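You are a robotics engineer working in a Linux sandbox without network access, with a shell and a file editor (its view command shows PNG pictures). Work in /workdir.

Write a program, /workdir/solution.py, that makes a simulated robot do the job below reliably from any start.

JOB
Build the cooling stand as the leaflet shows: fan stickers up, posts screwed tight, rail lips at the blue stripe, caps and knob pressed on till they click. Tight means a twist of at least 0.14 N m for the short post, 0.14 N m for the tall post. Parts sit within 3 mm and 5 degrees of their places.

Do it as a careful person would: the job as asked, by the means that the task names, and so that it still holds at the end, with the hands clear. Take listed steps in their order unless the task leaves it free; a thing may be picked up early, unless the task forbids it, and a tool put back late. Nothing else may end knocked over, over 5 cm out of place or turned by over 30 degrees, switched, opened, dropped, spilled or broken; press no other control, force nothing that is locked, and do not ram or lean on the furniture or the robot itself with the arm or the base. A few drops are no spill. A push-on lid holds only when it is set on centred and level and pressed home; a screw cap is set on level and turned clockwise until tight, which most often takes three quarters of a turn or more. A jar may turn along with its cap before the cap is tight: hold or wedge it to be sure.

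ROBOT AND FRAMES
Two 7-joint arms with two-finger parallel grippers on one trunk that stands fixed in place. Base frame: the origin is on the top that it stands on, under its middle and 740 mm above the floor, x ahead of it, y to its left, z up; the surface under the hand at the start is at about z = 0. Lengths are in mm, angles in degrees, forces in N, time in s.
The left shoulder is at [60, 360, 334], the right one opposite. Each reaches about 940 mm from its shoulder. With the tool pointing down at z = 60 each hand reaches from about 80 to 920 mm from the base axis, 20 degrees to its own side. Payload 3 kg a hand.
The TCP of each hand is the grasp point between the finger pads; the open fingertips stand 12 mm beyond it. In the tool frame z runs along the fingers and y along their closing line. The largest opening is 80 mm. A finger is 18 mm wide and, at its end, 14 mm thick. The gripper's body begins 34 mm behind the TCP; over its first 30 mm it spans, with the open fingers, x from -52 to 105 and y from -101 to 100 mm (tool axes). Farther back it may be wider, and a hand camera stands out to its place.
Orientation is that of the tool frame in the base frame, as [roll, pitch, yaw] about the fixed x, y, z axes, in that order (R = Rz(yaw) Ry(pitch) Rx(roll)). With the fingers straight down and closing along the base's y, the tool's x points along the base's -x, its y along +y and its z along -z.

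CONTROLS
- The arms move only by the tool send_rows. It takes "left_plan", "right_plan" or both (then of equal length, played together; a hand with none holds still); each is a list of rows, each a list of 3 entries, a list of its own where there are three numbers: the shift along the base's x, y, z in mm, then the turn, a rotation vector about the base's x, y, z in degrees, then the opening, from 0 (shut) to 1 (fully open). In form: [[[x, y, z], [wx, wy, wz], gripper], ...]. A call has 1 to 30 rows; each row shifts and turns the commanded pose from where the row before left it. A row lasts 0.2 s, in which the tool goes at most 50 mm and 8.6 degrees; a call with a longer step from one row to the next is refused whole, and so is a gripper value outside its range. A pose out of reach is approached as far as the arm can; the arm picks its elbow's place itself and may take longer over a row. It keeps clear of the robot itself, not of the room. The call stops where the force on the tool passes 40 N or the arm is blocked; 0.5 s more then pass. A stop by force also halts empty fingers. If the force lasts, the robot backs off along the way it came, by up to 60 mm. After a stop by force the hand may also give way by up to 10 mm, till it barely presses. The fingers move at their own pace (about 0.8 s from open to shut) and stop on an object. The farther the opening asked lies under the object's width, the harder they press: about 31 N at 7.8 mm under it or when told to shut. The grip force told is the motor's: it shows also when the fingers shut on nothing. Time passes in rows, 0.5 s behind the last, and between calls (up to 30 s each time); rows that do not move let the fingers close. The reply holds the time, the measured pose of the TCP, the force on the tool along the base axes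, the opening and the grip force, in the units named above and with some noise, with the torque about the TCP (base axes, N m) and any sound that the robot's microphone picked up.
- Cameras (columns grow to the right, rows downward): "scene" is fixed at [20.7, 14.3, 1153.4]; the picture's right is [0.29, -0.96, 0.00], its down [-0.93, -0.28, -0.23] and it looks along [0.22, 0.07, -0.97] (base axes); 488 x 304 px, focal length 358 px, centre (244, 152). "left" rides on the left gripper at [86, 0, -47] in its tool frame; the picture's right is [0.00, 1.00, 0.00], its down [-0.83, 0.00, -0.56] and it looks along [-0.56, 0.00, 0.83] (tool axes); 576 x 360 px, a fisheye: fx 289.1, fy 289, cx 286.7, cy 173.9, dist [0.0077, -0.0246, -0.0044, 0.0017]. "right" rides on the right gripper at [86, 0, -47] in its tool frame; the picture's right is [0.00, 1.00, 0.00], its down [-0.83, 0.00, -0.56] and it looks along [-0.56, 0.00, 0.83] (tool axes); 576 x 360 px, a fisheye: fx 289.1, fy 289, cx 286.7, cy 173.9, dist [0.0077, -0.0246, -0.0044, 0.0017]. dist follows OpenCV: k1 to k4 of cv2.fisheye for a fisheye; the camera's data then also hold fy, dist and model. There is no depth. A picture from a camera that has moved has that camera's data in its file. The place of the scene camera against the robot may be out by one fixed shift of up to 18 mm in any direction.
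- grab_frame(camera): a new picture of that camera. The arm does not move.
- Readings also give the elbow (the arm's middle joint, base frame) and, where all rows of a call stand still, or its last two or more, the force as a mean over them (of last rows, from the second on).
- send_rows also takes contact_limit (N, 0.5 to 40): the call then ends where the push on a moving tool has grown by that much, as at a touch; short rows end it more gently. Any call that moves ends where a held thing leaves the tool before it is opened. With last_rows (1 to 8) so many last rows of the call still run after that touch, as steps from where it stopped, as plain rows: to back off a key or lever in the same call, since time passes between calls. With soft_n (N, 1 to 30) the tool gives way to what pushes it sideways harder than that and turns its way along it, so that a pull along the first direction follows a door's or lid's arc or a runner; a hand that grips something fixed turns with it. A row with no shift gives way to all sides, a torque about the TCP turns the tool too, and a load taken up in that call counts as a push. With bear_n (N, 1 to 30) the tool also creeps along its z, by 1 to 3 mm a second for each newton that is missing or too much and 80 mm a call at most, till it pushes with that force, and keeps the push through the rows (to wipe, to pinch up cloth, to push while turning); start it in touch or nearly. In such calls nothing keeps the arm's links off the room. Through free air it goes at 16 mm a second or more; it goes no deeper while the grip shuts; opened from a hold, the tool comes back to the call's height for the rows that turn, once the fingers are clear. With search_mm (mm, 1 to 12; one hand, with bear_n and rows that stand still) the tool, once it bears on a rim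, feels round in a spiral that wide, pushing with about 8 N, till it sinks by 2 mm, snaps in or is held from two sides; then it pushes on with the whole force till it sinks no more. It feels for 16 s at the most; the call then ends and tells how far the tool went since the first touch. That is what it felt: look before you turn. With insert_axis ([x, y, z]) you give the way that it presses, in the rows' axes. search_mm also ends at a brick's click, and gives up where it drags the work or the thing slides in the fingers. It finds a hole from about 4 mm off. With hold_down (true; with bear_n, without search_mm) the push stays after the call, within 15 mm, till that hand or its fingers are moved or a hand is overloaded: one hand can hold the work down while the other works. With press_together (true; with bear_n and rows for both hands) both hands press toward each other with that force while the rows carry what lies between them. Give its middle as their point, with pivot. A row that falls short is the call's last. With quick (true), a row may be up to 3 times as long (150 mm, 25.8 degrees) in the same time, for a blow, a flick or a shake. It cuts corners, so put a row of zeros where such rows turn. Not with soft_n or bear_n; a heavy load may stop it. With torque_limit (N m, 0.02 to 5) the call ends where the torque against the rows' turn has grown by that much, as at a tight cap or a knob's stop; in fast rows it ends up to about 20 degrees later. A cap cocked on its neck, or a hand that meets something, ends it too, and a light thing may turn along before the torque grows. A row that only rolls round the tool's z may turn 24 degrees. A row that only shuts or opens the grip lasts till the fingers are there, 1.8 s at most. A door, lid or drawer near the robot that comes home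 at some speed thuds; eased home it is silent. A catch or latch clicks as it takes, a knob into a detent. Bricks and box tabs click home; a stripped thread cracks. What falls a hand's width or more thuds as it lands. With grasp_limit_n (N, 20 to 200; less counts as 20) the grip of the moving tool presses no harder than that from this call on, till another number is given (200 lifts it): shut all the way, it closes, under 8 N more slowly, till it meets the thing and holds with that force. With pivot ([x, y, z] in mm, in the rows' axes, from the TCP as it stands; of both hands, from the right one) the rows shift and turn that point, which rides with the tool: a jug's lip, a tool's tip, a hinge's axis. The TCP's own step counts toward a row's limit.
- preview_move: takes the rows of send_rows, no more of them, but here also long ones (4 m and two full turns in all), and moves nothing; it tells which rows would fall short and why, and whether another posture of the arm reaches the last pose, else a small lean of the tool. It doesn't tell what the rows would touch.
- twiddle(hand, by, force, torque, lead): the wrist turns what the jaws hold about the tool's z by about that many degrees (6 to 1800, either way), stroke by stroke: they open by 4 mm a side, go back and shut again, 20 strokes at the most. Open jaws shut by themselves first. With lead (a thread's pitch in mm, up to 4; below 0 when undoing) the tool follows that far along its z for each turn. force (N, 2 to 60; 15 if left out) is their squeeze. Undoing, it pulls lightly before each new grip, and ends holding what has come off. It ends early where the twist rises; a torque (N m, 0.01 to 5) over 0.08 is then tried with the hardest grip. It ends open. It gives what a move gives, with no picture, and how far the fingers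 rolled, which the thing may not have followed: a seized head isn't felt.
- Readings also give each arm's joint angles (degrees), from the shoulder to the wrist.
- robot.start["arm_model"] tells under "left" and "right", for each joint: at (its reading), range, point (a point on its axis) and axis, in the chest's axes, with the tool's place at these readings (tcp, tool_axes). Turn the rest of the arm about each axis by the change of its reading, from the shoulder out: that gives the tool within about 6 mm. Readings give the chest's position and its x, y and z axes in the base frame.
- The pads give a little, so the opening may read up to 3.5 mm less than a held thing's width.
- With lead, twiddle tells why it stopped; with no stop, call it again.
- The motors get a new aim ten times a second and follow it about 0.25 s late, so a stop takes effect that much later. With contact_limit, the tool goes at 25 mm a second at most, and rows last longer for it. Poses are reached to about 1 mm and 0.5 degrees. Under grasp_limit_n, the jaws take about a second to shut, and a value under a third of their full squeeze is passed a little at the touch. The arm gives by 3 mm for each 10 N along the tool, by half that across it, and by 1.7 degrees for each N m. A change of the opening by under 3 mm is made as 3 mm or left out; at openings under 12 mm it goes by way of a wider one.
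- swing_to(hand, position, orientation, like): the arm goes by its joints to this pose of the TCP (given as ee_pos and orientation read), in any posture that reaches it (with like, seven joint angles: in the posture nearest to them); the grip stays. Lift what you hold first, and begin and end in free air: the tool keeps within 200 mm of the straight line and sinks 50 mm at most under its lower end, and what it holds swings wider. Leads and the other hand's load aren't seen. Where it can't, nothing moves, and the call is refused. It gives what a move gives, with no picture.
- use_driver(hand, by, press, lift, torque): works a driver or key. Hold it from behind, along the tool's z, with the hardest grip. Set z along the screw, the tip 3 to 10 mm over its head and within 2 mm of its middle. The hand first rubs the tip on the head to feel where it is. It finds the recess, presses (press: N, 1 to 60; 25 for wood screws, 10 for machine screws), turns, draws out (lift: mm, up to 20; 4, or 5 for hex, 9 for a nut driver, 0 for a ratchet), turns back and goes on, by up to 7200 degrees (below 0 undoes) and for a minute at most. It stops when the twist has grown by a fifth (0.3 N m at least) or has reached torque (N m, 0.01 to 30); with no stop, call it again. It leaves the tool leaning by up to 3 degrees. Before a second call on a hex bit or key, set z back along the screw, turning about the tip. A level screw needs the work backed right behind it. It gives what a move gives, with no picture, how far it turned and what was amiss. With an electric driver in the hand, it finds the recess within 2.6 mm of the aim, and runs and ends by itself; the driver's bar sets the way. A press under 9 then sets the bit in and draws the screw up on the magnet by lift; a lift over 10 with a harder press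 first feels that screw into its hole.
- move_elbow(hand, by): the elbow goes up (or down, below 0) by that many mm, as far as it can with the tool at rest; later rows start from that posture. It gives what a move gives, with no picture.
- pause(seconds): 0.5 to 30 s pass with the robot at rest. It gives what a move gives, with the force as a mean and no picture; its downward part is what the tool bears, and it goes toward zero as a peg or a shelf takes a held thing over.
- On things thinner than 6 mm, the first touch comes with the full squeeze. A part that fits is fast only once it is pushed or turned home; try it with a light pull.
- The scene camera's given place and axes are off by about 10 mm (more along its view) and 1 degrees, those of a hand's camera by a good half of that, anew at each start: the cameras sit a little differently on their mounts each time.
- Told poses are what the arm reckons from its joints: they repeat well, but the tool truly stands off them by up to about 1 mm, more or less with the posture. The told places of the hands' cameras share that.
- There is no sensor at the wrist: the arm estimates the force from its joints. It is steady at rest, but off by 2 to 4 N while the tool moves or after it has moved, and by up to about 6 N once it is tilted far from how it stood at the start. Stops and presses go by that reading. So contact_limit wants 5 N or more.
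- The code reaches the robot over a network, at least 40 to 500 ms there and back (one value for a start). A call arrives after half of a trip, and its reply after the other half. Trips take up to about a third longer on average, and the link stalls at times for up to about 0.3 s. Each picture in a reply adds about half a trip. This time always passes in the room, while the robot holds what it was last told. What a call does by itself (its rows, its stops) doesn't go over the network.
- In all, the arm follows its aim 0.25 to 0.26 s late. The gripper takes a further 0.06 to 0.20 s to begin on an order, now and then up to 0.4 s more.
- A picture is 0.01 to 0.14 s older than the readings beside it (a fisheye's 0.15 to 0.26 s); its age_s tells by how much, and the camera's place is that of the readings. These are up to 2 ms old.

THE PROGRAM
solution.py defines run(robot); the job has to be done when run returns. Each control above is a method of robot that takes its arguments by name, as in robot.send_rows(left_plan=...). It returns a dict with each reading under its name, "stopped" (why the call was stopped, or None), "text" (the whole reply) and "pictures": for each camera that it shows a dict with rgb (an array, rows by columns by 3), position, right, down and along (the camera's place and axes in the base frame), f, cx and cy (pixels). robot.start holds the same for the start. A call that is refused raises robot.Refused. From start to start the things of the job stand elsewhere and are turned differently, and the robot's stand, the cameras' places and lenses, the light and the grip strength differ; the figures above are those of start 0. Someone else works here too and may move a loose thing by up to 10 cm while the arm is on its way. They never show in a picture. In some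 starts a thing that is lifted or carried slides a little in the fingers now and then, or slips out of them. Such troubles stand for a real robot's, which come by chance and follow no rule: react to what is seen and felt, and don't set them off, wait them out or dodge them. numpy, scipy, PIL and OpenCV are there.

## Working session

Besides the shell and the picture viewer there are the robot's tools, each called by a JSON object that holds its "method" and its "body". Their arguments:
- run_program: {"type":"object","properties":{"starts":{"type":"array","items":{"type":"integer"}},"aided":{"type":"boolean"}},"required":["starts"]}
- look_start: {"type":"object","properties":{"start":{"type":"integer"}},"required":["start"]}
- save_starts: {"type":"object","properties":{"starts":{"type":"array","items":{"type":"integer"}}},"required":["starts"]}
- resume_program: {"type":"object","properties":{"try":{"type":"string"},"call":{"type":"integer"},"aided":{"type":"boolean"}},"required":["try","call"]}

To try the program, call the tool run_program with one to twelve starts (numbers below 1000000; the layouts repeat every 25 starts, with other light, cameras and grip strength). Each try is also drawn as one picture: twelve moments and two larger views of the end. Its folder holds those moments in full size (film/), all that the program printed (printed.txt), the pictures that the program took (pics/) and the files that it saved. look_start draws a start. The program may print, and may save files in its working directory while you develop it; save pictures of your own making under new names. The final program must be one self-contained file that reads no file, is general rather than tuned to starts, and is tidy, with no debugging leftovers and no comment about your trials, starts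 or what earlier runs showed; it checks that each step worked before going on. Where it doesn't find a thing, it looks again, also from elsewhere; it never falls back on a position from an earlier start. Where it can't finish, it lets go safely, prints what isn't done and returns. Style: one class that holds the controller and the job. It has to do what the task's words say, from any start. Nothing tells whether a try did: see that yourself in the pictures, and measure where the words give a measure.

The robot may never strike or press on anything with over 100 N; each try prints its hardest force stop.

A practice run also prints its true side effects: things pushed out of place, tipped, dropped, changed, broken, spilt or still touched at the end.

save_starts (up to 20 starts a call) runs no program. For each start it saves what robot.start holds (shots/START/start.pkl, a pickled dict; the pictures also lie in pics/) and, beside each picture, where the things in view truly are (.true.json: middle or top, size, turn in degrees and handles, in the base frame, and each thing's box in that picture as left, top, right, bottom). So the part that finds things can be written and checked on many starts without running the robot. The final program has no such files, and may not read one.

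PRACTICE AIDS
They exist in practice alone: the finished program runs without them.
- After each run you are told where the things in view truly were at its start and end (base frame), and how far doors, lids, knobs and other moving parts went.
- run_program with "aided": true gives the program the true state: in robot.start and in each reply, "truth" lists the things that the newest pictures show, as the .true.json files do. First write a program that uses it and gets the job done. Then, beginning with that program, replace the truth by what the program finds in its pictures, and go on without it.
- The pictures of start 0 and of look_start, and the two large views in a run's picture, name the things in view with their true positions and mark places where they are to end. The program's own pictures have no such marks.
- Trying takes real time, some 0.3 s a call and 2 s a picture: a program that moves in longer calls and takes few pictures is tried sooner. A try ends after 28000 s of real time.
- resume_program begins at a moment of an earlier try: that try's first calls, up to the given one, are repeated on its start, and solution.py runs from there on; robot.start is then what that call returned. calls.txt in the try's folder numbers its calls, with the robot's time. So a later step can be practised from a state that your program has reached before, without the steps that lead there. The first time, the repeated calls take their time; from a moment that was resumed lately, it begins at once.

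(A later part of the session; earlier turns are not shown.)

```bash
cd /workdir && cat src/f_planning.py src/h_job.py
```

```text
    # ------------------------------------------------------------------------------------------ choosing moves

    def stance(self, hand, part, pose, grip, lift=HOVER, shut=False):
        """The cost of coming straight down to a grip on the part at a pose, and the postures above it and at it."""
        tool, width = pose @ grip, 0 if shut else min(round(span(part.model, grip)) + 2 * FINGER_ROOM, 80)
        key = (hand, id(part), width, lift, (np.round(tool, 1) + 0).tobytes())
        if key not in self.stances:
            shape = np.vstack([HAND_BODY, finger_points(width)])
            points = np.array([carry(backed(tool, height), shape[:, :3]) for height in (0, 15, 35, lift)])
            gap = self.hand_gap(hand, points, shape[:, 3], parked(OTHER[hand], tool[:3, 3]), [part]).min()
            shunned = any(hand == other and max(map(norm, difference(bad, tool))) < 17 for other, bad in self.shunned)
            self.stances[key] = np.inf, None
            if gap > 0.3 and (points[0, :, 2] > np.minimum(shape[:, 3], 14)).all() and not shunned:
                cost, track = self.reach(hand, [backed(tool, lift), tool])
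                self.stances[key] = cost + (max(8 - gap, 0) / 3) ** 2, track
        return self.stances[key]

    def takes(self, part, pose, tilts, changes=((),)):
        """The ways to take hold of the part at a pose, easiest first; tilts are pairs for taking and setting down."""
        options = []
        for pair, change in itertools.product(tilts, changes):
            for grip, hand in itertools.product(grips(part.model, pose, *pair, *change), HANDS):
                cost, track = self.stance(hand, part, pose, grip)
                if cost < np.inf:
                    options.append(Record(part=part, hand=hand, grip=grip, tilts=pair, cost=cost, start=track[0]))
        return sorted(options, key=lambda option: option.cost)

    def move_of(self, take, cost, track, end=None, rest=None, push=None):
        """A take that leads to an end pose on the plate or to a pose on the table, maybe by way of a push."""
        cost += take.cost + (norm(track[0] - take.start) / 40 if cost < np.inf else 0)
        return Record(**{**vars(take), 'cost': cost, 'track': track, 'end': end, 'rest': rest, 'push': push})

    def seat_stance(self, part, seat, hand, grip, end):
        """The stance for seating the part at an end pose. A post needs room for a stroke as well."""
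        cost, track = self.stance(hand, part, end, grip, seat.lift)
        if seat.screwed and cost < np.inf:
            room = [self.stance(hand, part, end @ frame(yaw=-angle), grip, seat.lift)[0] for angle in STROKE]
            cost += np.sum(np.cumsum(np.array(room) > 12) > 0) if room[1] < np.inf else np.inf
        return cost, track

    def seat_grip(self, part, seat):
        """The easiest grip on the part in its seat, with the least tilts of the hand that will do."""
        end = self.plate @ seat.pose
        for tilts in TILTS:
            options = [Record(cost=self.seat_stance(part, seat, hand, grip, end)[0], hand=hand, grip=grip, tilts=tilts)
                       for tilt in tilts for grip in grips(part.model, end, tilt, tilt) for hand in HANDS]
            options = [option for option in options if option.cost < 20]
            if options:
                return min(options, key=lambda option: option.cost)
        self.shunned = []
        raise Trouble(f'no hand reaches the place of the {seat.kind}')

    def to_seat(self, takes, seat):
        """The easiest move that brings the part to the seat with one of the takes, or None."""
        best = Record(cost=np.inf)
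        for take in takes:
            for angle in take.part.model.turns if take.cost < best.cost else ():
                end = seat.pose @ frame(yaw=angle)
                move = self.move_of(take, *self.seat_stance(take.part, seat, take.hand, take.grip, self.plate @ end), end)
                best = min(best, move, key=lambda option: option.cost)
        return best if best.cost < np.inf else None

    def free_spots(self, part, toward):
        """Spots on the table for setting a part down: roomy, easy to reach and on the way toward a place."""
        here = middle(part.model, part.pose)[:2]
        grid = np.array([here] + list(itertools.product(range(170, 620, 30), range(-510, 511, 30))))
        points = np.c_[grid, np.full(len(grid), 10)]
        room = distance(self.things([part]) + self.fixtures(), points)
        cost = (norm(grid - here, axis=1) + norm(grid - toward[:2], axis=1) + 3 * np.maximum(110 - room, 0)
                + 4 * np.maximum(230 - distance(BASE_COLUMNS, points), 0))
        spots = []
        for i in np.argsort(cost):
            if room[i] > 35 and all(norm(grid[i] - spot) > 70 for spot in spots + self.taken_spots):
                spots.append(grid[i])
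        return spots[:14]

    def to_table(self, part, takes, toward, helps=None):
        """The easiest move with one of the takes that sets the part down in a pose that helps, or None."""
        takes = list({(take.hand, take.tilts): take for take in takes[::-1]}.values())
        around = self.things([part]) + self.room()
        for spot in self.free_spots(part, toward) if takes else ():
            moves = []
            for take, yaw in itertools.product(takes, range(0, 360, 30)):
                rest = resting(part.model, tool_frame((*spot, 0), yaw, take.tilts[1]) @ inv(take.grip))
                if distance(around, carry(rest, part.model.edges[::5, 0])).min() > 20:
                    stance = self.stance(take.hand, part, release_pose(rest, take.grip), take.grip)
                    moves.append(self.move_of(take, *stance, rest=rest))
            for move in sorted(moves, key=lambda move: move.cost)[:12]:
                if move.cost < 40 and (helps is None or helps(settled(part.model, move.rest))):
                    return move
        return None

    def is_free(self, part, pose, shift):
        """Whether the part can slide over the table by a shift."""
        return distance(self.things([part]) + self.fixtures(), swept(part.model, pose, shift)[1:]).min() > 5

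    def pushes(self, part):
        """Straight and free ways over the table that bring the part to where it is easy to take, easiest first."""
        pushes = []
        for yaw, length in itertools.product(facings(part.model, part.pose), (60, 100, 140, 200)):
            shift = length * turn('z', yaw)[:, 0]
            takes = self.takes(part, nudged(part.pose, shift), pairs_of(EASY_TILTS)) if self.is_free(part, part.pose, shift) else []
            if takes:
                cost = min(take.cost + abs(take.tilts[0]) / 10 for take in takes) + length / 50
                pushes += [push_of(part, part.pose, yaw, length, 0, lead, cost) for lead in (6, 26)]
        return sorted(pushes, key=lambda push: push.cost)

    def to_right(self, rail, pose):
        """The rising push that tips a rail which lies on the table at a pose over toward its underside, or None."""
        top = carry(pose, corners(rail.model.solids[0]))[:, 2].max()
        push = push_of(rail, pose, heading(-pose[:, 2]), 30, top - 10, 6, 0)
        free = top < 32 and self.is_free(rail, pose, push.shift)
        push.shift[2] = 10.5
        return free and self.to_shove([push], pose)

    def to_shove(self, pushes, pose):
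        """The easiest move that makes one of the pushes with the shut fingertips, or None."""
        best = Record(cost=30)
        for push, tilt, yaw, hand in itertools.product(pushes, EASY_TILTS + TILTS[3], range(0, 360, 90), HANDS):
            extra, grip = push.cost + abs(tilt) / 10, inv(pose) @ push.behind @ fingertips(yaw, tilt)
            if extra + 2 < best.cost:
                stances = [self.stance(hand, push.part, nudged(pose, share * push.shift), grip, shut=True) for share in (0, 0.5, 1)]
                move = Record(part=push.part, hand=hand, grip=grip, push=push, track=(), cost=extra + max(cost for cost, _ in stances))
                best = min(best, move, key=lambda option: option.cost)
        return best if best.cost < 30 else None

    def to_rake(self, pushes, rail):
        """The easiest move that makes one of the pushes with the lower end of a rail and puts the rail back, or None."""
        best, takes = Record(cost=30), self.takes(rail, rail.pose, pairs_of(EASY_TILTS))
        for push, rake in itertools.product(pushes if takes else (), RAKES):
            if push.cost + 5 > best.cost:
                break
            pose = push.behind @ rake
            gap = min(self.fixed_gap(swept(rail.model, pose, shift), 0, [push.part, rail]).min()
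                      for shift in (push.shift, (0, 0, HOVER)))
            extra = push.cost + (max(12 - gap, 0) / 3) ** 2
            for take in takes if gap > 2.5 and extra + 5 < best.cost else ():
                stances = [self.stance(take.hand, rail, nudged(pose, share * push.shift), take.grip) for share in (0, 0.5, 1)]
                move = self.move_of(take, extra + max(cost for cost, _ in stances), stances[0][1], rest=rail.pose,
                                    push=Record(**vars(push), pose=pose))
                best = min(best, move, key=lambda option: option.cost)
        return best if best.cost < 30 else None

    def moves(self, seat):
        """Moves that bring a part nearer to the seat, best first: straight there, turned over, or to a better spot."""
        def direct(part, pose):
            return stands(part.model, pose) and self.to_seat(self.takes(part, pose, pairs_of(tilts)), seat)

        def turned_over(part, pose, helps=None):
            if 'rail' in part.kind:
                return self.to_right(part, pose)
            return self.to_table(part, self.takes(part, pose, FLIPS), there, helps)

        def ready(part):
            return lambda pose: direct(part, pose) if upright(pose) else turned_over(part, pose)

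        there, level = (self.plate @ seat.pose)[:3, 3], list(map(pairs_of, TILTS))
        loose = [part for part in self.parts if not part.seated]
        parts = sorted((part for part in loose if part.kind == seat.kind),
                       key=lambda part: (not stands(part.model, part.pose), norm(part.pose[:3, 3] - there)))
        parts = [part for part in parts if self.lies_on_plate(part)] or parts
        tilts = self.seat_grip(parts[0], seat).tilts
        for part in parts:
            yield direct(part, part.pose)
        for part in parts:
            for helps in () if stands(part.model, part.pose) else (ready(part), None):
                yield turned_over(part, part.pose, helps)
            for pairs in level:
                yield self.to_table(part, self.takes(part, part.pose, pairs), there, ready(part))
        for part, pairs in itertools.product(parts, level):
            yield self.to_table(part, self.takes(part, part.pose, pairs), there,
                                lambda pose: norm((pose - part.pose)[:3, 3]) > 100)
        for part in parts:
            lanes = [heading(self.plate[:, 0])] if self.lies_on_plate(part) else []
            for changes, pairs in itertools.product(odd_grips(part.model, part.pose, lanes), level[:3]):
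                yield self.to_table(part, self.takes(part, part.pose, pairs, changes), there,
                                    lambda pose: self.takes(part, pose, level[0]))
        for part in parts:
            pushes = self.pushes(part)
            yield self.to_shove(pushes, part.pose)
            for rail in loose:
                yield 'rail' in rail.kind and upright(rail.pose) and rail is not part and self.to_rake(pushes, rail)
        for part in parts:
            near = [other for other in loose if other is not part and apart(part, other.model, other.pose) < 150]
            near.sort(key=lambda other: (not self.frees(part, other), apart(part, other.model, other.pose)))
            for other, pairs in itertools.product(near, level):
                yield self.to_table(other, self.takes(other, other.pose, pairs), other.pose[:3, 3],
                                    lambda pose: apart(part, other.model, pose) > 160)

    def lies_on_plate(self, part):
        return distance(placed([box(300, 190, 20, 200)], self.plate), carry(part.pose, part.model.body)).min() < 0

    def frees(self, part, other):
        """Whether the part could be taken if another one were not there."""
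        parts, self.parts, self.stances = self.parts, [kept for kept in self.parts if kept is not other], {}
        free = any(self.takes(part, part.pose, pairs_of(tilts)) for tilts in TILTS)
        self.parts, self.stances = parts, {}
        return free

    def next_move(self, seat):
        self.stances = {}
        move = next(filter(None, self.moves(seat)), None)
        if move is None:
            self.shunned, self.taken_spots = [], []
            self.lose(next(part for part in self.parts if part.kind == seat.kind and not part.seated), 'cannot be taken')
        return move

    def onward(self, hand, seat):
        """Another move for the part in a hand, when the last one has failed, or None."""
        self.stances, part = {}, self.held[hand]
        part.failures += 1
        take = Record(**{**vars(part.move), 'cost': 0, 'start': self.joints(hand)})
        move = seat and take.rest is None and part.failures < 3 and self.to_seat([take], seat)
        for after in take.tilts[::-1] if part.failures < 8 else ():
            take.tilts = take.tilts[0], after
            move = move or self.to_table(part, [take], self.pose(hand)[:3, 3])
        return move or None

    # ------------------------------------------------------------------------------------------ the job

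    def holder(self):
        return next((hand for hand in HANDS if self.held[hand]), None)

    def deliver(self, move, seat):
        if move.push:
            self.rake(move)
        elif move.rest is None:
            self.seat_part(move, seat)
        else:
            self.set_down(move)

    def put_down(self, hand):
        """Lowers the held part onto whatever is below it, and lets go."""
        part, pose = self.held[hand], self.pose(hand)
        self.free_air[hand] = pose[2, 3]
        self.lower(hand, raised(pose, headroom(tilt_of(pose)) - pose[2, 3]), 3)
        part.pose = self.pose(hand) @ part.grasp
        self.forget(part)
        self.let_go(hand)

    def advance(self, seat):
        """Does the one thing that is needed next for a seat."""
        hand = self.holder()
        if hand:
            move = self.onward(hand, seat if self.surveyed else None)
            return self.deliver(move, seat) if move else self.put_down(hand)
        if self.lost and self.surveyed:
            return self.seek(self.lost.pop(0))
        if not self.surveyed or (self.missing(seat.kind) and not seat.part):
            return self.survey()
        if seat.part:
            return self.screw_tight(seat) if seat.screwed else self.press_home(seat)
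        move = self.next_move(seat)
        if move.push and move.push.part is move.part:
            return self.shove(move)
        self.pick_up(move)
        self.deliver(move, seat)

    def back_off(self):
        """After a trouble, lifts what is held and not yet seated, and lets go of anything else."""
        for hand in HANDS:
            if self.held[hand] and not self.held[hand].seated:
                self.rise(hand)
            else:
                self.let_go(hand)

    def attempt(self, action, *arguments):
        """Tells whether an action went without trouble."""
        try:
            action(*arguments)
        except (Trouble, self.robot.Refused) as trouble:
            print(trouble)
            return False
        return True

    def build(self):
        """Works through the seats in the leaflet's order, and at the end takes the hands clear."""
        for seat in self.seats:
            self.shunned = []
            for _ in range(STEPS):
                if not seat.done and not self.attempt(self.advance, seat):
                    self.attempt(self.back_off) or self.attempt(self.back_off)
            if not seat.done:
                break
        if self.holder():
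            self.attempt(self.put_down, self.holder())
        for hand in HANDS:
            self.attempt(self.follow, hand, parked(hand, np.array([600, 0])))
        left = [seat.kind for seat in self.seats if not seat.done]
        print('Not done: ' + ', '.join(left) if left else 'The stand is built.')


def run(robot):
    StandBuilder(robot).build()
```

```bash
cd /workdir && cat src/g_handling.py; cat dev/dbg.py dev/exp_inject.py dev/modes.txt
```

```text
    # ------------------------------------------------------------------------------------------ handling parts

    def come_over(self, hand, tool, lift=HOVER, later=()):
        """Travels to the posture from which the hand comes straight down to a pose."""
        track = self.reach(hand, [backed(tool, lift), tool])[1]
        try:
            if track is None:
                raise Trouble(f'the {hand} hand does not reach its place')
            self.travel(hand, track, later)
            if not self.allows(hand, self.rows_to(hand, tool, 10)):
                raise Trouble(f'the {hand} hand cannot come down')
        except Trouble:
            self.shunned.append((hand, tool))
            raise
        self.free_air[hand] = self.pose(hand)[2, 3]

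    def reach_round(self, hand, tool):
        """Comes down to a pose with the fingers round a part. Tells whether nothing was in the way."""
        self.glide(hand, backed(tool, self.pose(hand)[2, 3] - tool[2, 3]))
        return self.lower(hand, backed(tool, 3), 4) < 2 and self.lower(hand, tool, 1.5) < 2

    def shut_on(self, hand, part, grip, slack=0.0):
        """Shuts the fingers on a part. With slack, it may turn between them till it is narrower by that much."""
        self.grip(hand, 0)
        if not -3 - slack < self.opening(hand) + 1 - span(part.model, grip) < 3:
            self.lose(part, 'is not between the fingers')

    def close_in(self, move, opening):
        """Comes over a loose part, looks where it lies, and comes down to it with the fingers at some opening."""
        hand, part, grip = move.hand, move.part, move.grip
        self.grip(hand, opening or 80)
        self.come_over(hand, part.pose @ grip, later=move.track)
        fit = fit_pose([self.look(hand)], part.model, part.pose, planar(part.model, part.pose, 3),
                       blockers=self.things([part]))
        if fit.count > 12:
            if fit.score < 0.25 and fit.share < 0.6:
                self.lose(part, 'is no longer where it was', [FAR])
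            part.pose = fit.pose
        if not opening:
            self.grip(hand, 0)
        if not self.reach_round(hand, part.pose @ grip):
            self.shunned.append((hand, part.pose @ grip))
            self.lose(part, 'could not be reached round')

    def shove(self, move):
        """Pushes a part with the shut fingertips."""
        hand, part = move.hand, move.part
        self.close_in(move, 0)
        tool = self.pose(hand)
        self.lower(hand, nudged(tool, move.push.shift), 4)
        part.pose = nudged(part.pose, (self.pose(hand) - tool)[:3, 3] - move.push.lead)
        self.forget(part)
        self.glide(hand, nudged(self.pose(hand), -move.push.shift / 12))
        self.rise(hand)

    def pick_up(self, move):
        hand, part, grip = move.hand, move.part, move.grip
        width = span(part.model, grip)
        self.close_in(move, width + 2 * FINGER_ROOM)
        self.shut_on(hand, part, grip, width - part.model.size[part.model.size < width + 1].max())
        part.grasp, part.width = inv(self.pose(hand)) @ part.pose, self.opening(hand)
        part.grasp[1, 3] = inv(grip)[1, 3]
        self.held[hand], part.move, part.failures = part, move, 0
        self.rise(hand)

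    def find_in_hand(self, hand, view):
        """Measures how the held part sits in the fingers, for it may have slid. Tells whether it was seen there."""
        part, fits = self.held[hand], []
        for slide in (0, 5, 10):
            pose = raised(view.tool @ part.grasp, -slide)
            pivot = nudged(view.tool, middle(part.model, pose) - view.tool[:3, 3])
            fits.append(fit_pose([view], part.model, pose, (2.5, 0.5, 2.5, 0.4, 3, 0.4), pivot))
            if fits[0].share > 0.75:
                break
        fit = max(fits, key=lambda fit: fit.share)
        if fit.share > 0.5:
            part.grasp = inv(view.tool) @ fit.pose
        return fit.share > 0.5

    def find_seat(self, seat, view, load=()):
        """Finds the plate afresh in a close picture, and gives its pose as it appears round the seat."""
        pivot = frame(carry(self.plate, (*seat.pose[:2, 3], PLATE_TOP)))
        others = [solid for part in self.parts if part.seated for solid in placed(part.model.solids, part.pose)]
        fit = fit_pose([view], MODELS['plate'], self.plate, (2, 2, 0.7, 0.05, 0.05, 0.6), pivot, others + list(load))
        if fit.share < 0.45:
            self.surveyed = False
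            raise Trouble('the plate is no longer where it was')
        self.place_plate(frame((*fit.pose[:2, 3], 0), heading(fit.pose[:, 0])))
        return fit.pose

    def let_go(self, hand):
        """Opens the fingers a little and draws the hand up."""
        self.held[hand] = None
        if not self.jaws[hand]:
            self.grip(hand, self.opening(hand) + 1 + 2 * FINGER_ROOM)
        self.rise(hand)

    def set_down(self, move):
        """Sets the held part down on the table. How it came to rest has to be seen afterwards."""
        hand, part = move.hand, move.part
        self.come_over(hand, release_pose(move.rest, move.grip) @ move.grip)
        seen = self.find_in_hand(hand, self.look(hand))
        tool = release_pose(move.rest, inv(part.grasp)) @ inv(part.grasp)
        self.glide(hand, raised(tool, self.pose(hand)[2, 3] - tool[2, 3]))
        above = self.lower(hand, raised(tool, 6), 4 if seen else 2) + 6
        if (above if above > 8 else self.lower(hand, raised(tool, -0.7), 1.2)) > (5 if seen else 25):
            self.taken_spots.append(move.rest[:2, 3])
            raise Trouble(f'something is in the way of setting the {part.kind} down')
        part.pose = settled(part.model, move.rest)
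        self.forget(part)
        self.let_go(hand)

    def rake(self, move):
        """Slides a part over the table with the held rail, and puts the rail back."""
        hand, rail, push = move.hand, move.part, move.push
        self.come_over(hand, push.pose @ move.grip)
        self.shunned.append((hand, push.pose @ move.grip))
        if not self.find_in_hand(hand, self.look(hand)):
            raise Trouble(f'the {rail.kind} is out of place in the fingers')
        tool = push.pose @ inv(rail.grasp)
        if not self.reach_round(hand, tool):
            raise Trouble(f'the {rail.kind} does not get behind the {push.part.kind}')
        self.lower(hand, nudged(tool, push.shift), 4)
        push.part.pose = nudged(push.part.pose, (self.pose(hand) - tool)[:3, 3] - push.lead)
        self.glide(hand, nudged(self.pose(hand), -push.shift / 12))
        self.rise(hand)
        self.set_down(move)
        self.forget(push.part)

    def thread_on(self, move, seat):
        """Lowers the held part onto its pins, stud or pegs."""
        hand, part = move.hand, move.part
        self.come_over(hand, self.plate @ move.end @ move.grip, seat.lift)
        view = self.look(hand)
        if not self.find_in_hand(hand, view):
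            raise Trouble(f'the {part.kind} is out of place in the fingers')
        home = self.find_seat(seat, view, placed(part.model.solids, view.tool @ part.grasp)) @ move.end @ inv(part.grasp)
        self.glide(hand, raised(home, seat.lift))
        if self.lower(hand, raised(home, seat.depth + 2.5), 4) > 3:
            raise Trouble(f'the {part.kind} met something over its place')
        self.glide(hand, raised(home, seat.depth + 2), 3)
        self.clicked = False
        if self.lower(hand, raised(home, -1), 1.3) - 1 > seat.proud:
            self.send(hand, STILL * 10, bear_n=28 if seat.pressed else 10, search_mm=4, insert_axis=DOWN)
            below = raised(self.pose(hand), home[2, 3] - 1 - self.pose(hand)[2, 3])
            if not self.clicked and self.lower(hand, below, 1.3) - 1 > seat.proud:
                raise Trouble(f'the {part.kind} would not go onto its place')
        self.occupy(seat, part, move.end)

    def occupy(self, seat, part, end):
        part.pose, part.seated, seat.part, seat.end = self.plate @ end, True, part, end
        seat.done = not seat.pressed and not seat.screwed

    def check_seat(self, hand, seat, proud):
        """Looks whether the part sits in its seat, no higher than given."""
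        view, part = self.look(hand), seat.part
        pose = self.find_seat(seat, view) @ inv(self.plate) @ part.pose
        fit = fit_pose([view], part.model, pose, (1, 1, 2, 0.5, 0.5, 0.5), blockers=self.things([part]))
        if fit.share < 0.35 or norm(fit.x[:2]) > 3 or fit.x[2] > proud:
            self.lose(part, 'is not in its place')

    def seat_part(self, move, seat):
        """Puts the held part in its seat; presses a cap or the knob home, and starts a post on its thread."""
        hand, part = move.hand, move.part
        self.thread_on(move, seat)
        if seat.pressed:
            seat.done = self.press(hand)
        if seat.screwed:
            axis = frame((self.pose(hand) @ part.grasp)[:3, 3])
            self.stroke(hand, axis, self.turning_room(hand, part, axis, -1, 60))
        self.let_go(hand)
        if not (seat.pressed and seat.done):
            self.check_seat(hand, seat, seat.proud + 1)

    def press(self, hand):
        """Presses straight down till a click is heard."""
        for force in (24, 30):
            if not self.clicked:
                self.send(hand, STILL * 8, bear_n=force, insert_axis=DOWN)
        return self.clicked

    def press_home(self, seat):
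        """Presses a cap or the knob with the shut fingertips, till it clicks or is felt to be home already."""
        part, take = seat.part, self.seat_grip(seat.part, seat)
        grip = raised(take.grip, part.model.size[2] + 12 - take.grip[2, 3])
        self.grip(take.hand, 0)
        self.come_over(take.hand, self.plate @ seat.pose @ grip)
        tool = self.find_seat(seat, self.look(take.hand)) @ seat.pose @ grip
        self.clicked = False
        self.lower(take.hand, raised(tool, 14), 4)
        self.lower(take.hand, raised(tool, -2), 1.3)
        seat.done = self.press(take.hand) or abs(self.pose(take.hand)[2, 3] - tool[2, 3]) < 1
        self.rise(take.hand)
        if not seat.done:
            self.shunned.append((take.hand, tool))
            self.check_seat(take.hand, seat, seat.proud)

    def turning_room(self, hand, part, axis, side, most):
        """How far the hand can turn round a post's axis, in one direction."""
        tool, joints, angle = self.pose(hand), self.joints(hand), 0
        shape = np.vstack([HAND_BODY, finger_points(part.model.size[0] + 2 * FINGER_ROOM)])
        while angle < most:
            pose = altered(tool, (0, 0, 0, 0, 0, side * (angle + 15)), axis)
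            options = postures(hand, pose, self.limits)
            if not len(options):
                break
            nearest = options[norm(options - joints, axis=1).argmin()]
            gap = self.hand_gap(hand, carry(pose, shape[:, :3])[None], shape[:, 3], self.joints(OTHER[hand]), [part])
            if norm(nearest - joints) > 45 or gap[0] < 1 or self.strain(hand, nearest[None])[0] > 14:
                break
            joints, angle = nearest, angle + 15
        while angle and not self.allows(hand, self.rows_round(hand, axis, side * angle)):
            angle -= 15
        return angle

    def rows_round(self, hand, axis, angle, goal=None):
        """Rows that turn the hand round an axis, and that end at a goal if one is given."""
        poses = [altered(self.pose(hand), (0, 0, 0, 0, 0, part), axis)
                 for part in np.linspace(0, angle, int(np.ceil(abs(angle) / 7.5)) + 1)]
        poses += [] if goal is None else [goal]
        return [difference(*pair) for pair in zip(poses, poses[1:])] + STILL

    def stroke(self, hand, axis, angle):
        """Turns the post in the fingers clockwise, opens them, and gives the twist that it bore at the end."""
        if not self.send(hand, self.rows_round(hand, axis, -angle), torque_limit=0.25):
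            self.send(hand, self.rows_round(hand, axis, -4))
        loaded, self.held[hand] = self.now[hand + '_torque'][2], None
        self.grip(hand, self.opening(hand) + 1 + 2 * FINGER_ROOM)
        return loaded - self.now[hand + '_torque'][2]

    def screw_tight(self, seat):
        """Turns a post that stands on its stud, stroke by stroke, till several in a row have met the twist asked."""
        part, take = seat.part, self.seat_grip(seat.part, seat)
        hand, grip = take.hand, raised(take.grip, 2)
        self.grip(hand, part.model.size[0] + 2 * FINGER_ROOM)
        self.come_over(hand, self.plate @ seat.pose @ grip, seat.lift)
        axis = self.find_seat(seat, self.look(hand)) @ seat.pose
        if not self.reach_round(hand, axis @ grip):
            self.lose(part, 'could not be reached round')
        ahead = self.turning_room(hand, part, axis, -1, 120)
        behind = self.turning_room(hand, part, axis, 1, 120 - ahead)
        if ahead + behind < 15:
            self.shunned.append((hand, axis @ grip))
            raise Trouble(f'there is no room to turn the {part.kind}')
        start, twists, turned = altered(axis, (0, 0, 0, 0, 0, behind)) @ grip, [0.0] * 8, 0
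        while not seat.done and turned < 2400 and len(twists) < 150:
            back = difference(self.pose(hand), start)[1][2]
            self.send(hand, self.rows_round(hand, axis, back, start))
            self.shut_on(hand, part, grip)
            twists.append(self.stroke(hand, axis, ahead + behind))
            turned += back
            seat.done = (min(twists[-3:]) > TIGHT and np.mean(twists[-3:]) > TIGHT + 0.04) or np.mean(twists[-8:]) > TIGHT
        self.let_go(hand)
        self.check_seat(hand, seat, 2)


import pickle, time, traceback, sys
np.set_printoptions(suppress=True,precision=1,linewidth=190)
LOG=open('debug.log','w')
def log(*a): print(*a,file=LOG,flush=True)
class Logger:
    def __init__(s,robot): s.robot=robot; s.start=robot.start; s.Refused=robot.Refused; s.n=0; s.last=None
    def __getattr__(s,name):
        def call(**k):
            s.n+=1; d={a:(b if not a.endswith('plan') else (len(b),np.sum([x[0] for x in b],0).round(1).tolist(),np.sum([x[1] for x in b],0).round(1).tolist(),round(b[-1][2],2))) for a,b in k.items()}
            d={a:np.round(b).astype(int).tolist() if isinstance(b,list) else b for a,b in d.items()}
            head=f"  #{s.n} {name} {' '.join(f'{a[:6]}={b}' for a,b in d.items())}"
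            try: r=getattr(s.robot,name)(**k)
            except s.Refused as e: log(head,'REFUSED',e); raise
            h=k.get('hand') or ('left' if 'left_plan' in k else 'right')
            if name=='grab_frame': s.last=r
            if h+'_ee_pos' in r:
                extra=[l for l in r['text'].split('\n') if not l.startswith(('stops so far','hardest press','left_','right_','chest','t:','left joints','right joints','head'))]
                log(head,f"-> t{r['t']} {r[h+'_ee_pos']} {r[h+'_orientation']} F{r[h+'_contact_force']} T{r[h+'_torque'][2]} w{r[h+'_gripper_width']} g{r[h+'_grip_force']} q{np.round(r[h+'_joint angles']).astype(int).tolist()} {' | '.join(extra)}")
            else: log(head, r['text'][:300] if 'fall short' in r.get('text','') else '')
            return r
        return call
_fit=fit_pose
KIND={id(m):k for k,m in MODELS.items()}
FITS=[]; VIEWS=[]; SEEKS=[]
def fit_pose(views,model,pose,spread,pivot=None,blockers=()):
    f=_fit(views,model,pose,spread,pivot,blockers); who=sys._getframe(1).f_code.co_name
    if who in ('close_in','find_in_hand','find_seat','check_seat'):
        log(f' fit {who} {KIND[id(model)]} v{views[0].n} x{f.x} d{f.doubt[:3]} share {f.share:.2f} n{f.count} fill {f.filled:.2f}')
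        FITS.append((who,[v.n for v in views],KIND[id(model)],pose,spread,pivot,list(blockers),f.pose))
    return f
def brief(p): return (p.kind,middle(p.model,p.pose).round().astype(int).tolist(),p.pose[2,:3].round(2).tolist() if p.pose[2,2]<.999 else 'up')+(('SEATED',) if p.seated else ())
class Dbg(StandBuilder):
    def look(s,hand):
        v=super().look(hand); v.n=len(VIEWS); v.hand=hand; v.truth=s.robot.last.get('truth'); log(f' view {v.n}')
        d={k:x for k,x in vars(v).items() if k not in ('colours','gradients')}; d['rgb']=cv2.imencode('.png',d['rgb'].astype(np.uint8))[1]; VIEWS.append(d)
        return v
    def state(s): return dict(plate=s.plate,leaflet=s.leaflet,edges=s.edges,clutter=list(s.clutter),parts=[(p.kind,p.pose,p.seated) for p in s.parts],seats=[next((i for i,p in enumerate(s.parts) if p is t.part),None) for t in s.seats])
    def survey(s):
        old=list(s.parts); rec=dict(s.state(),kind=None,first=len(VIEWS),call=s.robot.n); super().survey(); SEEKS.append(dict(rec,last=len(VIEWS),found=s.state()))
        log(f'SURVEY #{s.robot.n} plate',s.plate[:2,3],round(heading(s.plate[:,0]),1),[brief(p) for p in s.parts if not any(p is o for o in old)] if old else f'{len(s.parts)} parts, leaflet {s.leaflet is not None}')
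    def seek(s,lost):
        s.rated=None; old=list(s.parts); rec=dict(s.state(),kind=lost.kind,spot=lost.spot,first=len(VIEWS),call=s.robot.n); t0=time.process_time(); super().seek(lost); SEEKS.append(dict(rec,last=len(VIEWS),found=s.state()))
        log(f'SEEK {len(SEEKS)-1} #{s.robot.n} v{rec["first"]}-{len(VIEWS)-1} {time.process_time()-t0:.0f}s',lost.kind,lost.spot.round(),lost.reaches,s.rated,[brief(p) for p in s.parts if not any(p is o for o in old)])
    def search(s,*a):
        r=super().search(*a); s.rated=(round(float(r[1]),1),middle(MODELS[a[1]],r[0]).round().tolist()); return r
    def show(s,tag,m,seat):
        if m and m.push: log(f'{tag} #{s.robot.n} PUSH {m.push.part.kind} at',middle(m.push.part.model,m.push.part.pose).round(),'by',m.push.shift.round(),m.hand[0],f'cost {m.cost:.0f} tilt {tilt_of(getattr(m.push,"pose",m.part.pose)@m.grip):.0f} height {m.push.behind[2,3]:.0f} with','fingers' if m.part is m.push.part else m.part.kind)
        elif m: log(f'{tag} #{s.robot.n} {m.part.kind} at',middle(m.part.model,m.part.pose).round(),m.hand[0],f'cost {m.cost:.0f} tilts {m.tilts}','seat' if m.rest is None else 'table',seat.pose[:3,3] if m.rest is None else m.rest[:3,3].round())
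        return m
    def next_move(s,seat): return s.show('MOVE',super().next_move(seat),seat)
    def onward(s,h,seat): return s.show('ONWARD',super().onward(h,seat),seat)
    def stroke(s,h,axis,angle):
        t=super().stroke(h,axis,angle); log(f' stroke {angle} twist {t:.2f}'); return t
    def attempt(s,action,*a):
        try: action(*a); return True
        except (Trouble,s.robot.Refused) as e: log(f'TROUBLE #{s.robot.n} v{len(VIEWS)-1}',e)
        except Exception as e: log(f'TROUBLE BUG #{s.robot.n}',traceback.format_exc())
        return False
    def finish(s,t0):
        log('END',s.now['t'],f'{time.time()-t0:.0f}s real {time.process_time():.0f}s cpu',s.robot.n,'calls','left:',[t.kind for t in s.seats if not t.done])
        for k in range(0,len(VIEWS),80): pickle.dump(VIEWS[k:k+80],open(f'views{k//80}.pkl','wb'))
        pickle.dump(dict(views=None,fits=FITS,seeks=SEEKS,tint=s.tint,mount=s.mount,start={k:v for k,v in s.robot.start.items() if k!='pictures'}),open('dump.pkl','wb'))
BUILDER=Dbg
def run(robot):
    s=BUILDER(Logger(robot)); t0=time.time()
    try: s.build()
    finally: s.finish(t0)

class Dropper(Dbg):
    def build(s):
        L=pickle.load(open('/workdir/dev/layouts2.pkl','rb')); s.survey()
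        n=min(L,key=lambda n:norm(L[n]['plate'][:2,3]-s.plate[:2,3])+100*norm(L[n]['plate'][:2,0]-s.plate[:2,0]))
        order=eval(open('/workdir/dev/modes.txt').read())[n]; log('MODE',n,order)
        rng=np.random.default_rng(int(abs(s.now['left_ee_pos'][0]*10+s.now['right_ee_pos'][1]*1000)))
        for i,how in order:
            seat=s.seats[i]; s.shunned=[]
            if how:
                for k in range(3):
                    if s.attempt(s.drop,seat,rng,how): break
                    s.attempt(s.back_off)
                    if s.holder(): s.attempt(s.put_down,s.holder())
                    if s.lost: break
            s.stop=i>12; s.reached=False; k0=s.robot.n
            for k in range(22):
                if not seat.done and not s.reached and not s.attempt(s.advance,seat): s.attempt(s.back_off) or s.attempt(s.back_off)
            if how: log('RESULT',seat.kind,how,'done' if seat.done else 'ready' if s.reached else 'FAILED',s.robot.n-k0,'calls')
            if s.holder(): s.attempt(s.put_down,s.holder())
    def next_move(s,seat):
        m=super().next_move(seat)
        if s.stop and m.rest is None and not m.push if hasattr(m,'rest') else False:
            s.reached=True; raise Trouble('(ready)')
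        return m
    stop=False
    def lies_on_plate(s,part): return super().lies_on_plate(part) or (part.kind=='cap' and part is s.parts[-1] and s.robot.n>100)
    def drop(s,seat,rng,how):
        s.stances={}
        takes=[t for p in s.parts if p.kind==seat.kind and not p.seated for t in s.takes(p,p.pose,[(0,0)])]
        if not takes: return
        t=min(takes,key=lambda t:t.cost); h,part=t.hand,t.part; t.track=(); t.rest=None; s.pick_up(t)
        for k in range(60):
            tilt=0; z=rng.uniform(95,125)+(30 if 'post' in part.kind else 0); speed=rng.uniform(0,25)
            if how=='plate': xy=carry(s.plate,(rng.uniform(-120,120),rng.uniform(-50,50),0))[:2]
            if how=='edge': xy=carry(s.plate,(rng.uniform(-150,150),rng.choice([-1,1])*rng.uniform(88,112),0))[:2]
            if how=='seat': xy=(s.plate@seat.pose)[:2,3]+rng.normal(0,8,2); speed=rng.uniform(0,5)
            if how=='pin': xy=(s.plate@seat.pose)[:2,3]; speed=0; z=75
            if how=='table': xy=np.array([rng.uniform(230,400),rng.uniform(-400,400)]); tilt=rng.choice([75,90,100]); z=rng.uniform(110,140); speed=rng.uniform(0,10)
            if how=='table' and distance(s.things(),np.array([[*xy,5]]))[0]<70: continue
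            yaw=rng.uniform(0,360); P=tool_frame((*xy,z),yaw,tilt)
            if 'rail' in part.kind and how=='table': P=nudged(tool_frame((*xy,z+20),yaw,0),(0,0,0),turn('z',yaw)[:,0]*np.sign(part.grasp[0,0])*rng.uniform(85,110))
            if s.visit(h,[P]): break
        a=rng.uniform(0,6.28); v=[speed*np.cos(a),speed*np.sin(a),0]; w=s.opening(h)
        s.held[h]=None; part.pose=s.pose(h)@part.grasp
        s.note(s.robot.send_rows(**{h+'_plan':[[(-2*np.array(v)).tolist(),[0,0,0],0]]+[[[0,0,0],[0,0,0],0]]}))
        s.jaws[h]=min((w+12)/80,1); s.note(s.robot.send_rows(**{h+'_plan':[[v,[0,0,0],0]]+[[v,[0,0,0],s.jaws[h]]]*3}))
        s.forget(part,[FAR]); log('DROP',part.kind,how,f'tilt {tilt} v{speed*5:.0f}',s.lost[-1].spot.round())
BUILDER=Dropper
{1:[(17,'table')]*5,
 13:[(18,'table'),(17,'table'),(18,'table'),(17,'table'),(17,'table')],
 14:[(17,'table')]*5,
 22:[(0,0),(3,0),(6,'table'),(7,'plate'),(12,'table')],
 17:[(0,0),(1,0),(3,0),(4,0),(6,'plate'),(7,'table'),(8,'seat'),(9,'edge')],
 9:[(0,0),(1,0),(3,0),(4,0),(7,'seat'),(8,'seat'),(6,'table'),(9,'plate')]}
```

```bash
cd /workdir && cat src/e_seeing.py; grep -n leant runs/030_start13/debug.log | cut -c1-330 | head -12
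```

```text
    # ------------------------------------------------------------------------------------------ finding things

    def look(self, hand):
        """A picture from a hand's camera at rest, with the camera's pose and what stands in its way."""
        self.send(hand, STILL)
        picture = self.robot.grab_frame(camera=hand)['pictures'][hand]
        told = frame(picture['position'])
        told[:3, :3] = np.array([picture['right'], picture['down'], picture['along']]).T
        tool = told @ inv(self.lens.setdefault(hand, inv(self.pose(hand)) @ told))
        blockers = placed(finger_solids(self.opening(hand)), tool) + CAMERA_STAND + ARM_BASE['left'] + ARM_BASE['right']
        for arm in HANDS:
            points = arm_points(arm_frames(arm, self.joints(arm)))
            blockers += [rod(2 * r, z - r, z + r, x, y) for (x, y, z), r in zip(points, ARM_RADII) if z < told[2, 3]]
        blockers += placed([box(150, 206, -110, 12, 30)], self.pose(OTHER[hand]))
        view = Record(rgb=picture['rgb'].astype(np.float32), focal=np.array([picture['f'], picture['fy']]),
                      centre=np.array([picture['cx'], picture['cy']]), dist=list(picture['dist']), told=told,
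                      camera=told @ self.mount.get(hand, np.eye(4)), tool=tool, blockers=blockers)
        if hand not in self.tint:
            self.tint[hand] = table_tint(view)
        view.tint, view.colours, view.gradients = self.tint[hand], colour_maps(view.rgb, self.tint[hand]), gradients(view.rgb)
        return view

    def look_at(self, hand, target, yaws, tilt, away):
        """A list with one picture of the target, or with none if the arm cannot get there."""
        return [self.look(hand)] if self.visit(hand, [viewpoint(target, yaw, tilt, away) for yaw in yaws]) else []

    def find_plate(self, views):
        """The plate is a grey slab with table round it and a blue stripe along one side."""
        colours, plate = top_view(views, PLATE_TOP), MODELS['plate']
        seated = [solid for seat in self.seats if seat.part for solid in placed(seat.part.model.solids, seat.pose)]

        def match(pose):
            inside = stencil(plate.solids, pose)
            rim = stencil(plate.solids, pose, 24) - stencil(plate.solids, pose, 6)
            stripe = stencil([box(200, 14, 0, 1, 0, -89)], pose)
            return (mean_under(colours['green'], rim) + mean_under(colours['grey'] + colours['black'], inside)
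                    + 0.5 * mean_under(colours['blue'], stripe))

        score, pose = best_places([frame(yaw=yaw) for yaw in range(0, 360, 4)], match, 1, 0)[0]
        if score < 1.3:
            raise Trouble('the plate was not found')
        return max((fit_pose(views, plate, way, (4, 4, 0, 0, 0, 1.5), blockers=placed(seated, way))
                    for way in (pose, pose @ frame(yaw=180))), key=lambda fit: fit.share).pose

    def calibrate(self, hand, views):
        """Works out how the hand's camera really sits on its mount, from pictures of the plate from several sides."""
        plate, spread = MODELS['plate'], np.array([10, 10, 0, 0, 0, 3, 6, 6, 8, 1, 1, 1.0])
        start, side = self.find_plate(views), 1 if hand == 'right' else -1
        self.place_plate(start)
        for yaw, tilt, away in ((0, 0, 230), (60, 25, 260), (120, 0, 230), (180, 0, 230), (-60, 0, 230)):
            views = views + self.look_at(hand, carry(start, (0, 0, PLATE_TOP)), side * yaw + np.array([0, -20, 20]),
                                         tilt, away)
        marks = []
        for view in views:
            fit = fit_pose([view], plate, start, (12, 12, 6, 0.5, 0.5, 1.5))
            if fit.share > 0.45 and fit.count > 250:
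                points = seen_edges(view, view.camera, plate, fit.pose, ())[::10, 0]
                marks.append((view, points, project(view, carry(inv(view.camera) @ fit.pose, points))))

        def scene(x, view):
            return altered(view.told, x[6:]), altered(start, x[:6])

        def misses(x):
            return np.concatenate([(project(view, carry(np.linalg.solve(*scene(x * spread, view)), points))
                                    - pixels).ravel() for view, points, pixels in marks] + [x])

        rough = least_squares(misses, 0 * spread, loss='cauchy', f_scale=2).x * spread
        fit = fit_edges(views, plate, lambda x, view: scene(rough + x, view), spread, reaches=(5, 4, 3, 2, 2))
        if fit.share < 0.55 or fit.doubt[6:9].max() > 1:
            raise Trouble(f'the {hand} camera could not be calibrated')
        self.mount[hand] = altered(np.eye(4), (rough + fit.x)[6:])
        for view in views:
            view.camera = view.told @ self.mount[hand]
        return views

    def place_plate(self, pose):
        """Notes where the plate is; what is seated on it goes with it."""
        self.plate = pose
        for seat in self.seats:
            if seat.part:
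                seat.part.pose = pose @ seat.end

    def find_table(self, views):
        """The table's two ends, as far as it has been seen. A wall stands just beyond the right one."""
        table = MAP_CORNER[1] + MAP_STEP * np.flatnonzero(top_view(views, 0)['green'][130:260].mean(0) > 0.6)
        self.edges = min([*table, *LEAST_EDGES]), max([*table, *LEAST_EDGES])

    def find_leaflet(self, views):
        """The leaflet is known by its front edge, with table before it and beside it."""
        green = top_view(views, 0)['green']

        def match(pose):
            front, sheet = stencil([box(420, 24, 0, 1, 0, -14)], pose), stencil([box(420, 40, 0, 1, 0, 22)], pose)
            sides = stencil([box(26, 30, 0, 1, x, 10) for x in (-226, 226)], pose)
            return (mean_under(green, front) + mean_under(green, sides)) / 2 - mean_under(green, sheet)

        score, pose = best_places([frame(yaw=yaw) for yaw in range(-134, -45, 2)], match, 1, 0)[0]
        if score > 0.6:
            self.leaflet = pose

    def floor_under(self, spot):
        """The height of whatever a loose part would lie on there."""
        solids = self.things([part for part in self.parts if not part.seated])
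        return max([0.0] + [pose[2, 3] + half[2] for pose, half, is_round in solids if half[0] > 14
                            and distance([(pose, half, is_round)], np.array([[*spot[:2], pose[2, 3]]]))[0] < 0])

    def guesses(self, kind, colours, count):
        """Poses in which a part of this kind would explain a patch of colour that no known part explains."""
        model = MODELS[kind]
        known = [solid for part in self.parts if set(part.model.colours) & set(model.colours)
                 for solid in placed(part.model.solids, part.pose)]
        known += placed([box(440, 400, 0, 1, 0, 200)], self.leaflet) if self.leaflet is not None else []
        known += placed(MODELS['plate'].solids, self.plate) if 'grey' in model.colours else []
        table = box(820, self.edges[1] - self.edges[0], 0, 1, 340, np.mean(self.edges))
        colour = sum(colours[name] for name in model.colours) * cover([table]) * (1 - cover(known, 3))

        def match(pose):
            rim = stencil(model.solids, pose, 8) - stencil(model.solids, pose, 2)
            return mean_under(colour, stencil(model.solids, pose)) - mean_under(colour + colours['black'] / 4, rim)

        for poses in resting_poses(kind):
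            for score, pose in best_places(poses, match, count, model.size.min() + 4):
                centre = middle(model, pose)
                for floor in {self.floor_under(centre), 12 * (kind == 'guard')} if score > 0.2 else ():
                    yield resting(model, pose, floor)
                    if len(model.solids) > 1 and not (model.round and upright(pose)):
                        yield resting(model, altered(pose, (0, 0, 0, 0, 0, 180), frame(centre)), floor)

    def missing(self, kind):
        return sum(seat.kind == kind for seat in self.seats) - sum(part.kind == kind for part in self.parts)

    def find_parts(self, views):
        """Finds the parts that are not known, large ones first, so that small ones are not seen in them."""
        colours = top_view(views, 12)
        for kind in ('lipped rail', 'plain rail', 'fan', 'guard', 'tall post', 'short post', 'knob', 'cap'):
            model, wanted = MODELS[kind], self.missing(kind)
            fits = []
            for pose in self.guesses(kind, colours, wanted + 2) if wanted else ():
                near = sorted((view for view in views if in_sight(view, carry(pose, model.body))[1].mean() > 0.3),
                              key=lambda view: norm((view.camera - pose)[:3, 3]))[:4]
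                fits.append(fit_pose(near, model, pose, planar(model, pose, 3), blockers=self.things()))
                fits[-1].pose = right_way_up(near, model, fits[-1].pose)
            for fit in sorted(fits, key=lambda fit: -fit.score):
                others = [solid for part in self.parts for solid in placed(part.model.solids, part.pose)]
                if wanted and fit.score > 0.25 and distance(others, carry(fit.pose, model.body)).min() > 0:
                    self.parts.append(Record(kind=kind, model=model, pose=fit.pose, seated=False))
                    wanted -= 1
        raised_guards = [part.pose[:3, 3] for part in self.parts if part.kind == 'guard' and 6 < part.pose[2, 3] < 18]
        if len(raised_guards) > 1 and not self.clutter:
            one, other = max(itertools.combinations(raised_guards, 2), key=lambda pair: norm(pair[0] - pair[1]))
            self.clutter = placed([box(norm(one - other) + 110, 34, -12, 0)], frame((one + other) / 2, heading(one - other)))

    def survey(self):
        """Looks over the whole table with both hands and finds the plate, the furniture and the loose parts."""
        views, shift = [], SURVEY_SHIFTS[self.surveys % len(SURVEY_SHIFTS)]
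        self.surveys += 1
        for hand in HANDS:
            self.grip(hand, 80)
            own = []
            for x, y in np.add(SURVEY[hand], shift):
                own += self.look_at(hand, (x, max(y, self.edges[0] + 100), 0), [0], 34, 420)
                if own and self.leaflet is None:
                    self.find_table(views + own)
            views += own if hand in self.mount else self.calibrate(hand, own)
        self.place_plate(self.find_plate(views))
        self.find_table(views)
        self.find_leaflet(views)
        self.find_parts(views)
        for kind in filter(self.missing, MODELS):
            spot = middle(MODELS[kind], self.search(views, kind, np.zeros(3), 1000)[0])
            self.lost.append(Record(kind=kind, spot=spot, reaches=[FAR]))
        self.surveyed = True

    def look_round(self, spot, away):
        """Pictures of a spot from above and from several sides."""
        views, sides = [], [(0, 34, 30), (0, -5, 0), (95, -5, 0), (180, -5, 0), (-95, -5, 0)]
        for hand, farther in itertools.product(sorted(HANDS, key=lambda hand: self.pose(hand)[2, 3]), (0, 70)):
            if len(views) < 4 + bool(farther):
                self.grip(hand, 80)
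                for yaw, tilt, back in list(sides):
                    own = self.look_at(hand, spot, yaw + np.array([0, -30, 30]), tilt, away + back + farther)
                    views, sides = views + own, [side for side in sides if not own or side != (yaw, tilt, back)]
        return views

    def search(self, views, kind, spot, reach):
        """The most likely pose of a part that is not known, within some reach of a spot, and its rating."""
        model, known, found = MODELS[kind], self.things() + self.room()[2::2], []
        for view in views:
            add_evidence(view, model, self.plate, known)
        low, high = np.maximum(spot[:2] - reach, (-80, self.edges[0])), np.minimum(spot[:2] + reach, (760, self.edges[1]))
        while len(found) < 2 and all(rating < 2 for _, rating in found):
            found.append(recognise(views, model, known, low, np.maximum(high, low + 20), self.chance))
        return max(found, key=lambda one: one[1])

    def seek(self, lost):
        """Looks for a part round the spot where it was last seen, and then closely at what was found."""
        model, close = MODELS[lost.kind], lost.reaches[0] == NEAR
        spot = lost.spot if close else np.r_[lost.spot[:2], self.floor_under(lost.spot) + 10]
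        views = self.look_round(spot, 140 + model.size.max() / 3 if close else 230) if self.missing(lost.kind) else []
        if len(views) < 2:
            return
        pose, rating = self.search(views, lost.kind, spot, lost.reaches[0])
        spins = np.degrees(1 / np.maximum(np.roll(model.size, 1), np.roll(model.size, 2)))
        fit = fit_pose(views, model, pose, (1, 1, 1, *spins), pose @ model.solids[0][0], self.things())
        if close and rating > 1.1 and fit.share > 0.5:
            pose = levelled(model, fit.pose) if lean_of(model, fit.pose) < 2 * spins[0] else fit.pose
            self.admit(Record(kind=lost.kind, model=model, pose=right_way_up(views, model, pose), seated=False))
        elif not close and rating > 0.5:
            self.lost.insert(0, Record(kind=lost.kind, spot=middle(model, fit.pose), reaches=[NEAR]))
        elif lost.reaches[1:]:
            self.lost.insert(0, Record(kind=lost.kind, spot=spot, reaches=lost.reaches[1:]))

    def admit(self, part):
        """Notes a part that was found again. It may have fallen into a seat."""
        self.parts.append(part)
        for seat, angle in itertools.product(self.seats, part.model.turns):
            end = seat.pose @ frame(yaw=angle)
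            off = carry(inv(self.plate @ end) @ part.pose, part.model.hull) - part.model.hull
            fits = norm(off[:, :2], axis=1).max() < 2.5 + 1.5 * part.model.round and np.abs(off[:, 2]).max() < seat.proud
            if fits and seat.kind == part.kind and not seat.part and not part.seated:
                self.occupy(seat, part, end)
100:  #77 swing_to hand=right positi=[614, -266, 183] orient=[180, -34, 150] like=[-1, 29, 5, 99, 16, 81, 28] -> t214.0 [611.9, -264.2, 177.0] [177.6, -32.7, 154.9] F[-2.4, 0.7, 0.8] T-0.33 w80.0 g0.0 q[0, 29, 5, 101, 16, 79, 24] the right wrist leant on something, up to 31 N | stopped (right hand): the arm was blocked (hand on 
101:  #78 swing_to hand=right positi=[566, -250, 284] orient=[178, -24, -176] like=[9, 12, 1, 108, 5, 85, 6] -> t215.8 [565.2, -250.0, 283.6] [177.7, -24.3, -176.4] F[-1.3, -1.1, -1.5] T-0.12 w80.0 g0.0 q[8, 12, 2, 108, 5, 84, 6] the right wrist leant on something, up to 9 N
102:  #79 swing_to hand=right positi=[614, -221, 183] orient=[-180, -34, -150] like=[19, 34, -3, 90, -6, 89, -12] -> t218.5 [595.2, -227.5, 201.9] [179.4, -32.4, -154.0] F[-1.3, -2.0, 1.7] T-0.04 w80.0 g0.1 q[17, 28, -2, 96, -4, 88, -9] the right wrist leant on something, up to 52 N | stopped (right hand): the arm was blocked (h
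122:  #95 swing_to hand=right positi=[614, -266, 253] orient=[180, -34, 150] like=[6, 24, -3, 96, 19, 90, 28] -> t250.6 [598.3, -263.1, 249.4] [-178.5, -32.9, 148.4] F[-0.9, 0.3, 1.1] T0.03 w80.0 g0.0 q[6, 21, -2, 101, 18, 87, 29] the right wrist leant on something, up to 49 N | stopped (right hand): the arm was blocked (hand on
124:  #97 swing_to hand=right positi=[614, -221, 253] orient=[-180, -34, -150] like=[17, 30, 0, 86, -7, 97, -12] -> t255.2 [594.7, -226.0, 262.7] [179.9, -33.1, -152.8] F[-1.1, -1.6, -0.5] T-0.17 w80.0 g0.1 q[15, 25, 1, 92, -6, 96, -9] the right wrist leant on something, up to 60 N | stopped (right hand): the arm was blocked (ha
129:  #101 swing_to hand=right positi=[615, -265, 187] orient=[180, -34, 150] like=[-1, 29, 5, 98, 16, 82, 28] -> t279.0 [597.1, -260.9, 203.7] [179.7, -32.7, 153.8] F[-1.4, 1.2, 0.4] T0.02 w80.0 g0.1 q[1, 25, 4, 103, 15, 82, 26] the right wrist leant on something, up to 50 N | stopped (right hand): the arm was blocked (hand on 
131:  #103 swing_to hand=right positi=[615, -220, 187] orient=[180, -34, -150] like=[19, 34, -3, 89, -6, 90, -12] -> t283.7 [596.1, -228.7, 206.1] [179.9, -32.4, -153.6] F[-0.2, -1.5, 0.0] T-0.08 w80.0 g0.1 q[17, 28, -2, 96, -5, 88, -9] the right wrist leant on something, up to 175 N | stopped (right hand): the arm was blocked (
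151:  #119 swing_to hand=right positi=[615, -265, 257] orient=[180, -34, 150] like=[6, 24, -3, 95, 19, 90, 28] -> t314.9 [613.9, -263.0, 249.5] [-177.7, -31.7, 147.0] F[-1.1, 0.3, 1.1] T-0.01 w80.0 g0.0 q[7, 23, -3, 97, 18, 87, 31] the right wrist leant on something, up to 80 N | stopped (right hand): the arm was blocked (hand o
153:  #121 swing_to hand=right positi=[615, -221, 257] orient=[-180, -34, -150] like=[17, 30, 0, 86, -7, 98, -12] -> t318.9 [607.9, -227.2, 268.4] [179.8, -32.6, -153.2] F[-2.7, -1.1, -0.5] T-0.08 w80.0 g0.0 q[15, 27, 1, 88, -6, 97, -10] the right wrist leant on something, up to 109 N | stopped (right hand): the arm was blocked 
154:  #122 send_rows left_p=(1, [0.0, 0.0, 0.0], [0.0, 0.0, 0.0], 1.0) -> t320.1 [321.2, 429.9, 665.6] [179.9, 25.2, -165.0] F[0.1, -0.5, 1.4] T-0.2 w80.0 g0.0 q[-14, -55, 0, 121, 0, 89, 0] the right wrist leant on something, up to 36 N
159:  #123 send_rows left_p=(1, [0.0, 0.0, 0.0], [0.0, 0.0, 0.0], 0.43) -> t336.7 [321.0, 429.8, 665.6] [179.9, 25.2, -165.0] F[0.3, -0.7, 1.3] T-0.19 w33.6 g0.0 q[-14, -55, 0, 121, 0, 89, 0] the right wrist leant on something, up to 16 N
160:  #124 swing_to hand=right positi=[329, -360, 669] orient=[-180, 25, -180] like=[0, -55, 0, 120, 0, 90, 0] -> t340.2 [328.9, -360.2, 669.4] [180.0, 24.8, -179.8] F[0.2, 1.5, -0.3] T0.05 w80.0 g0.0 q[1, -55, 0, 120, 0, 90, 0] the right wrist leant on something, up to 16 N
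```

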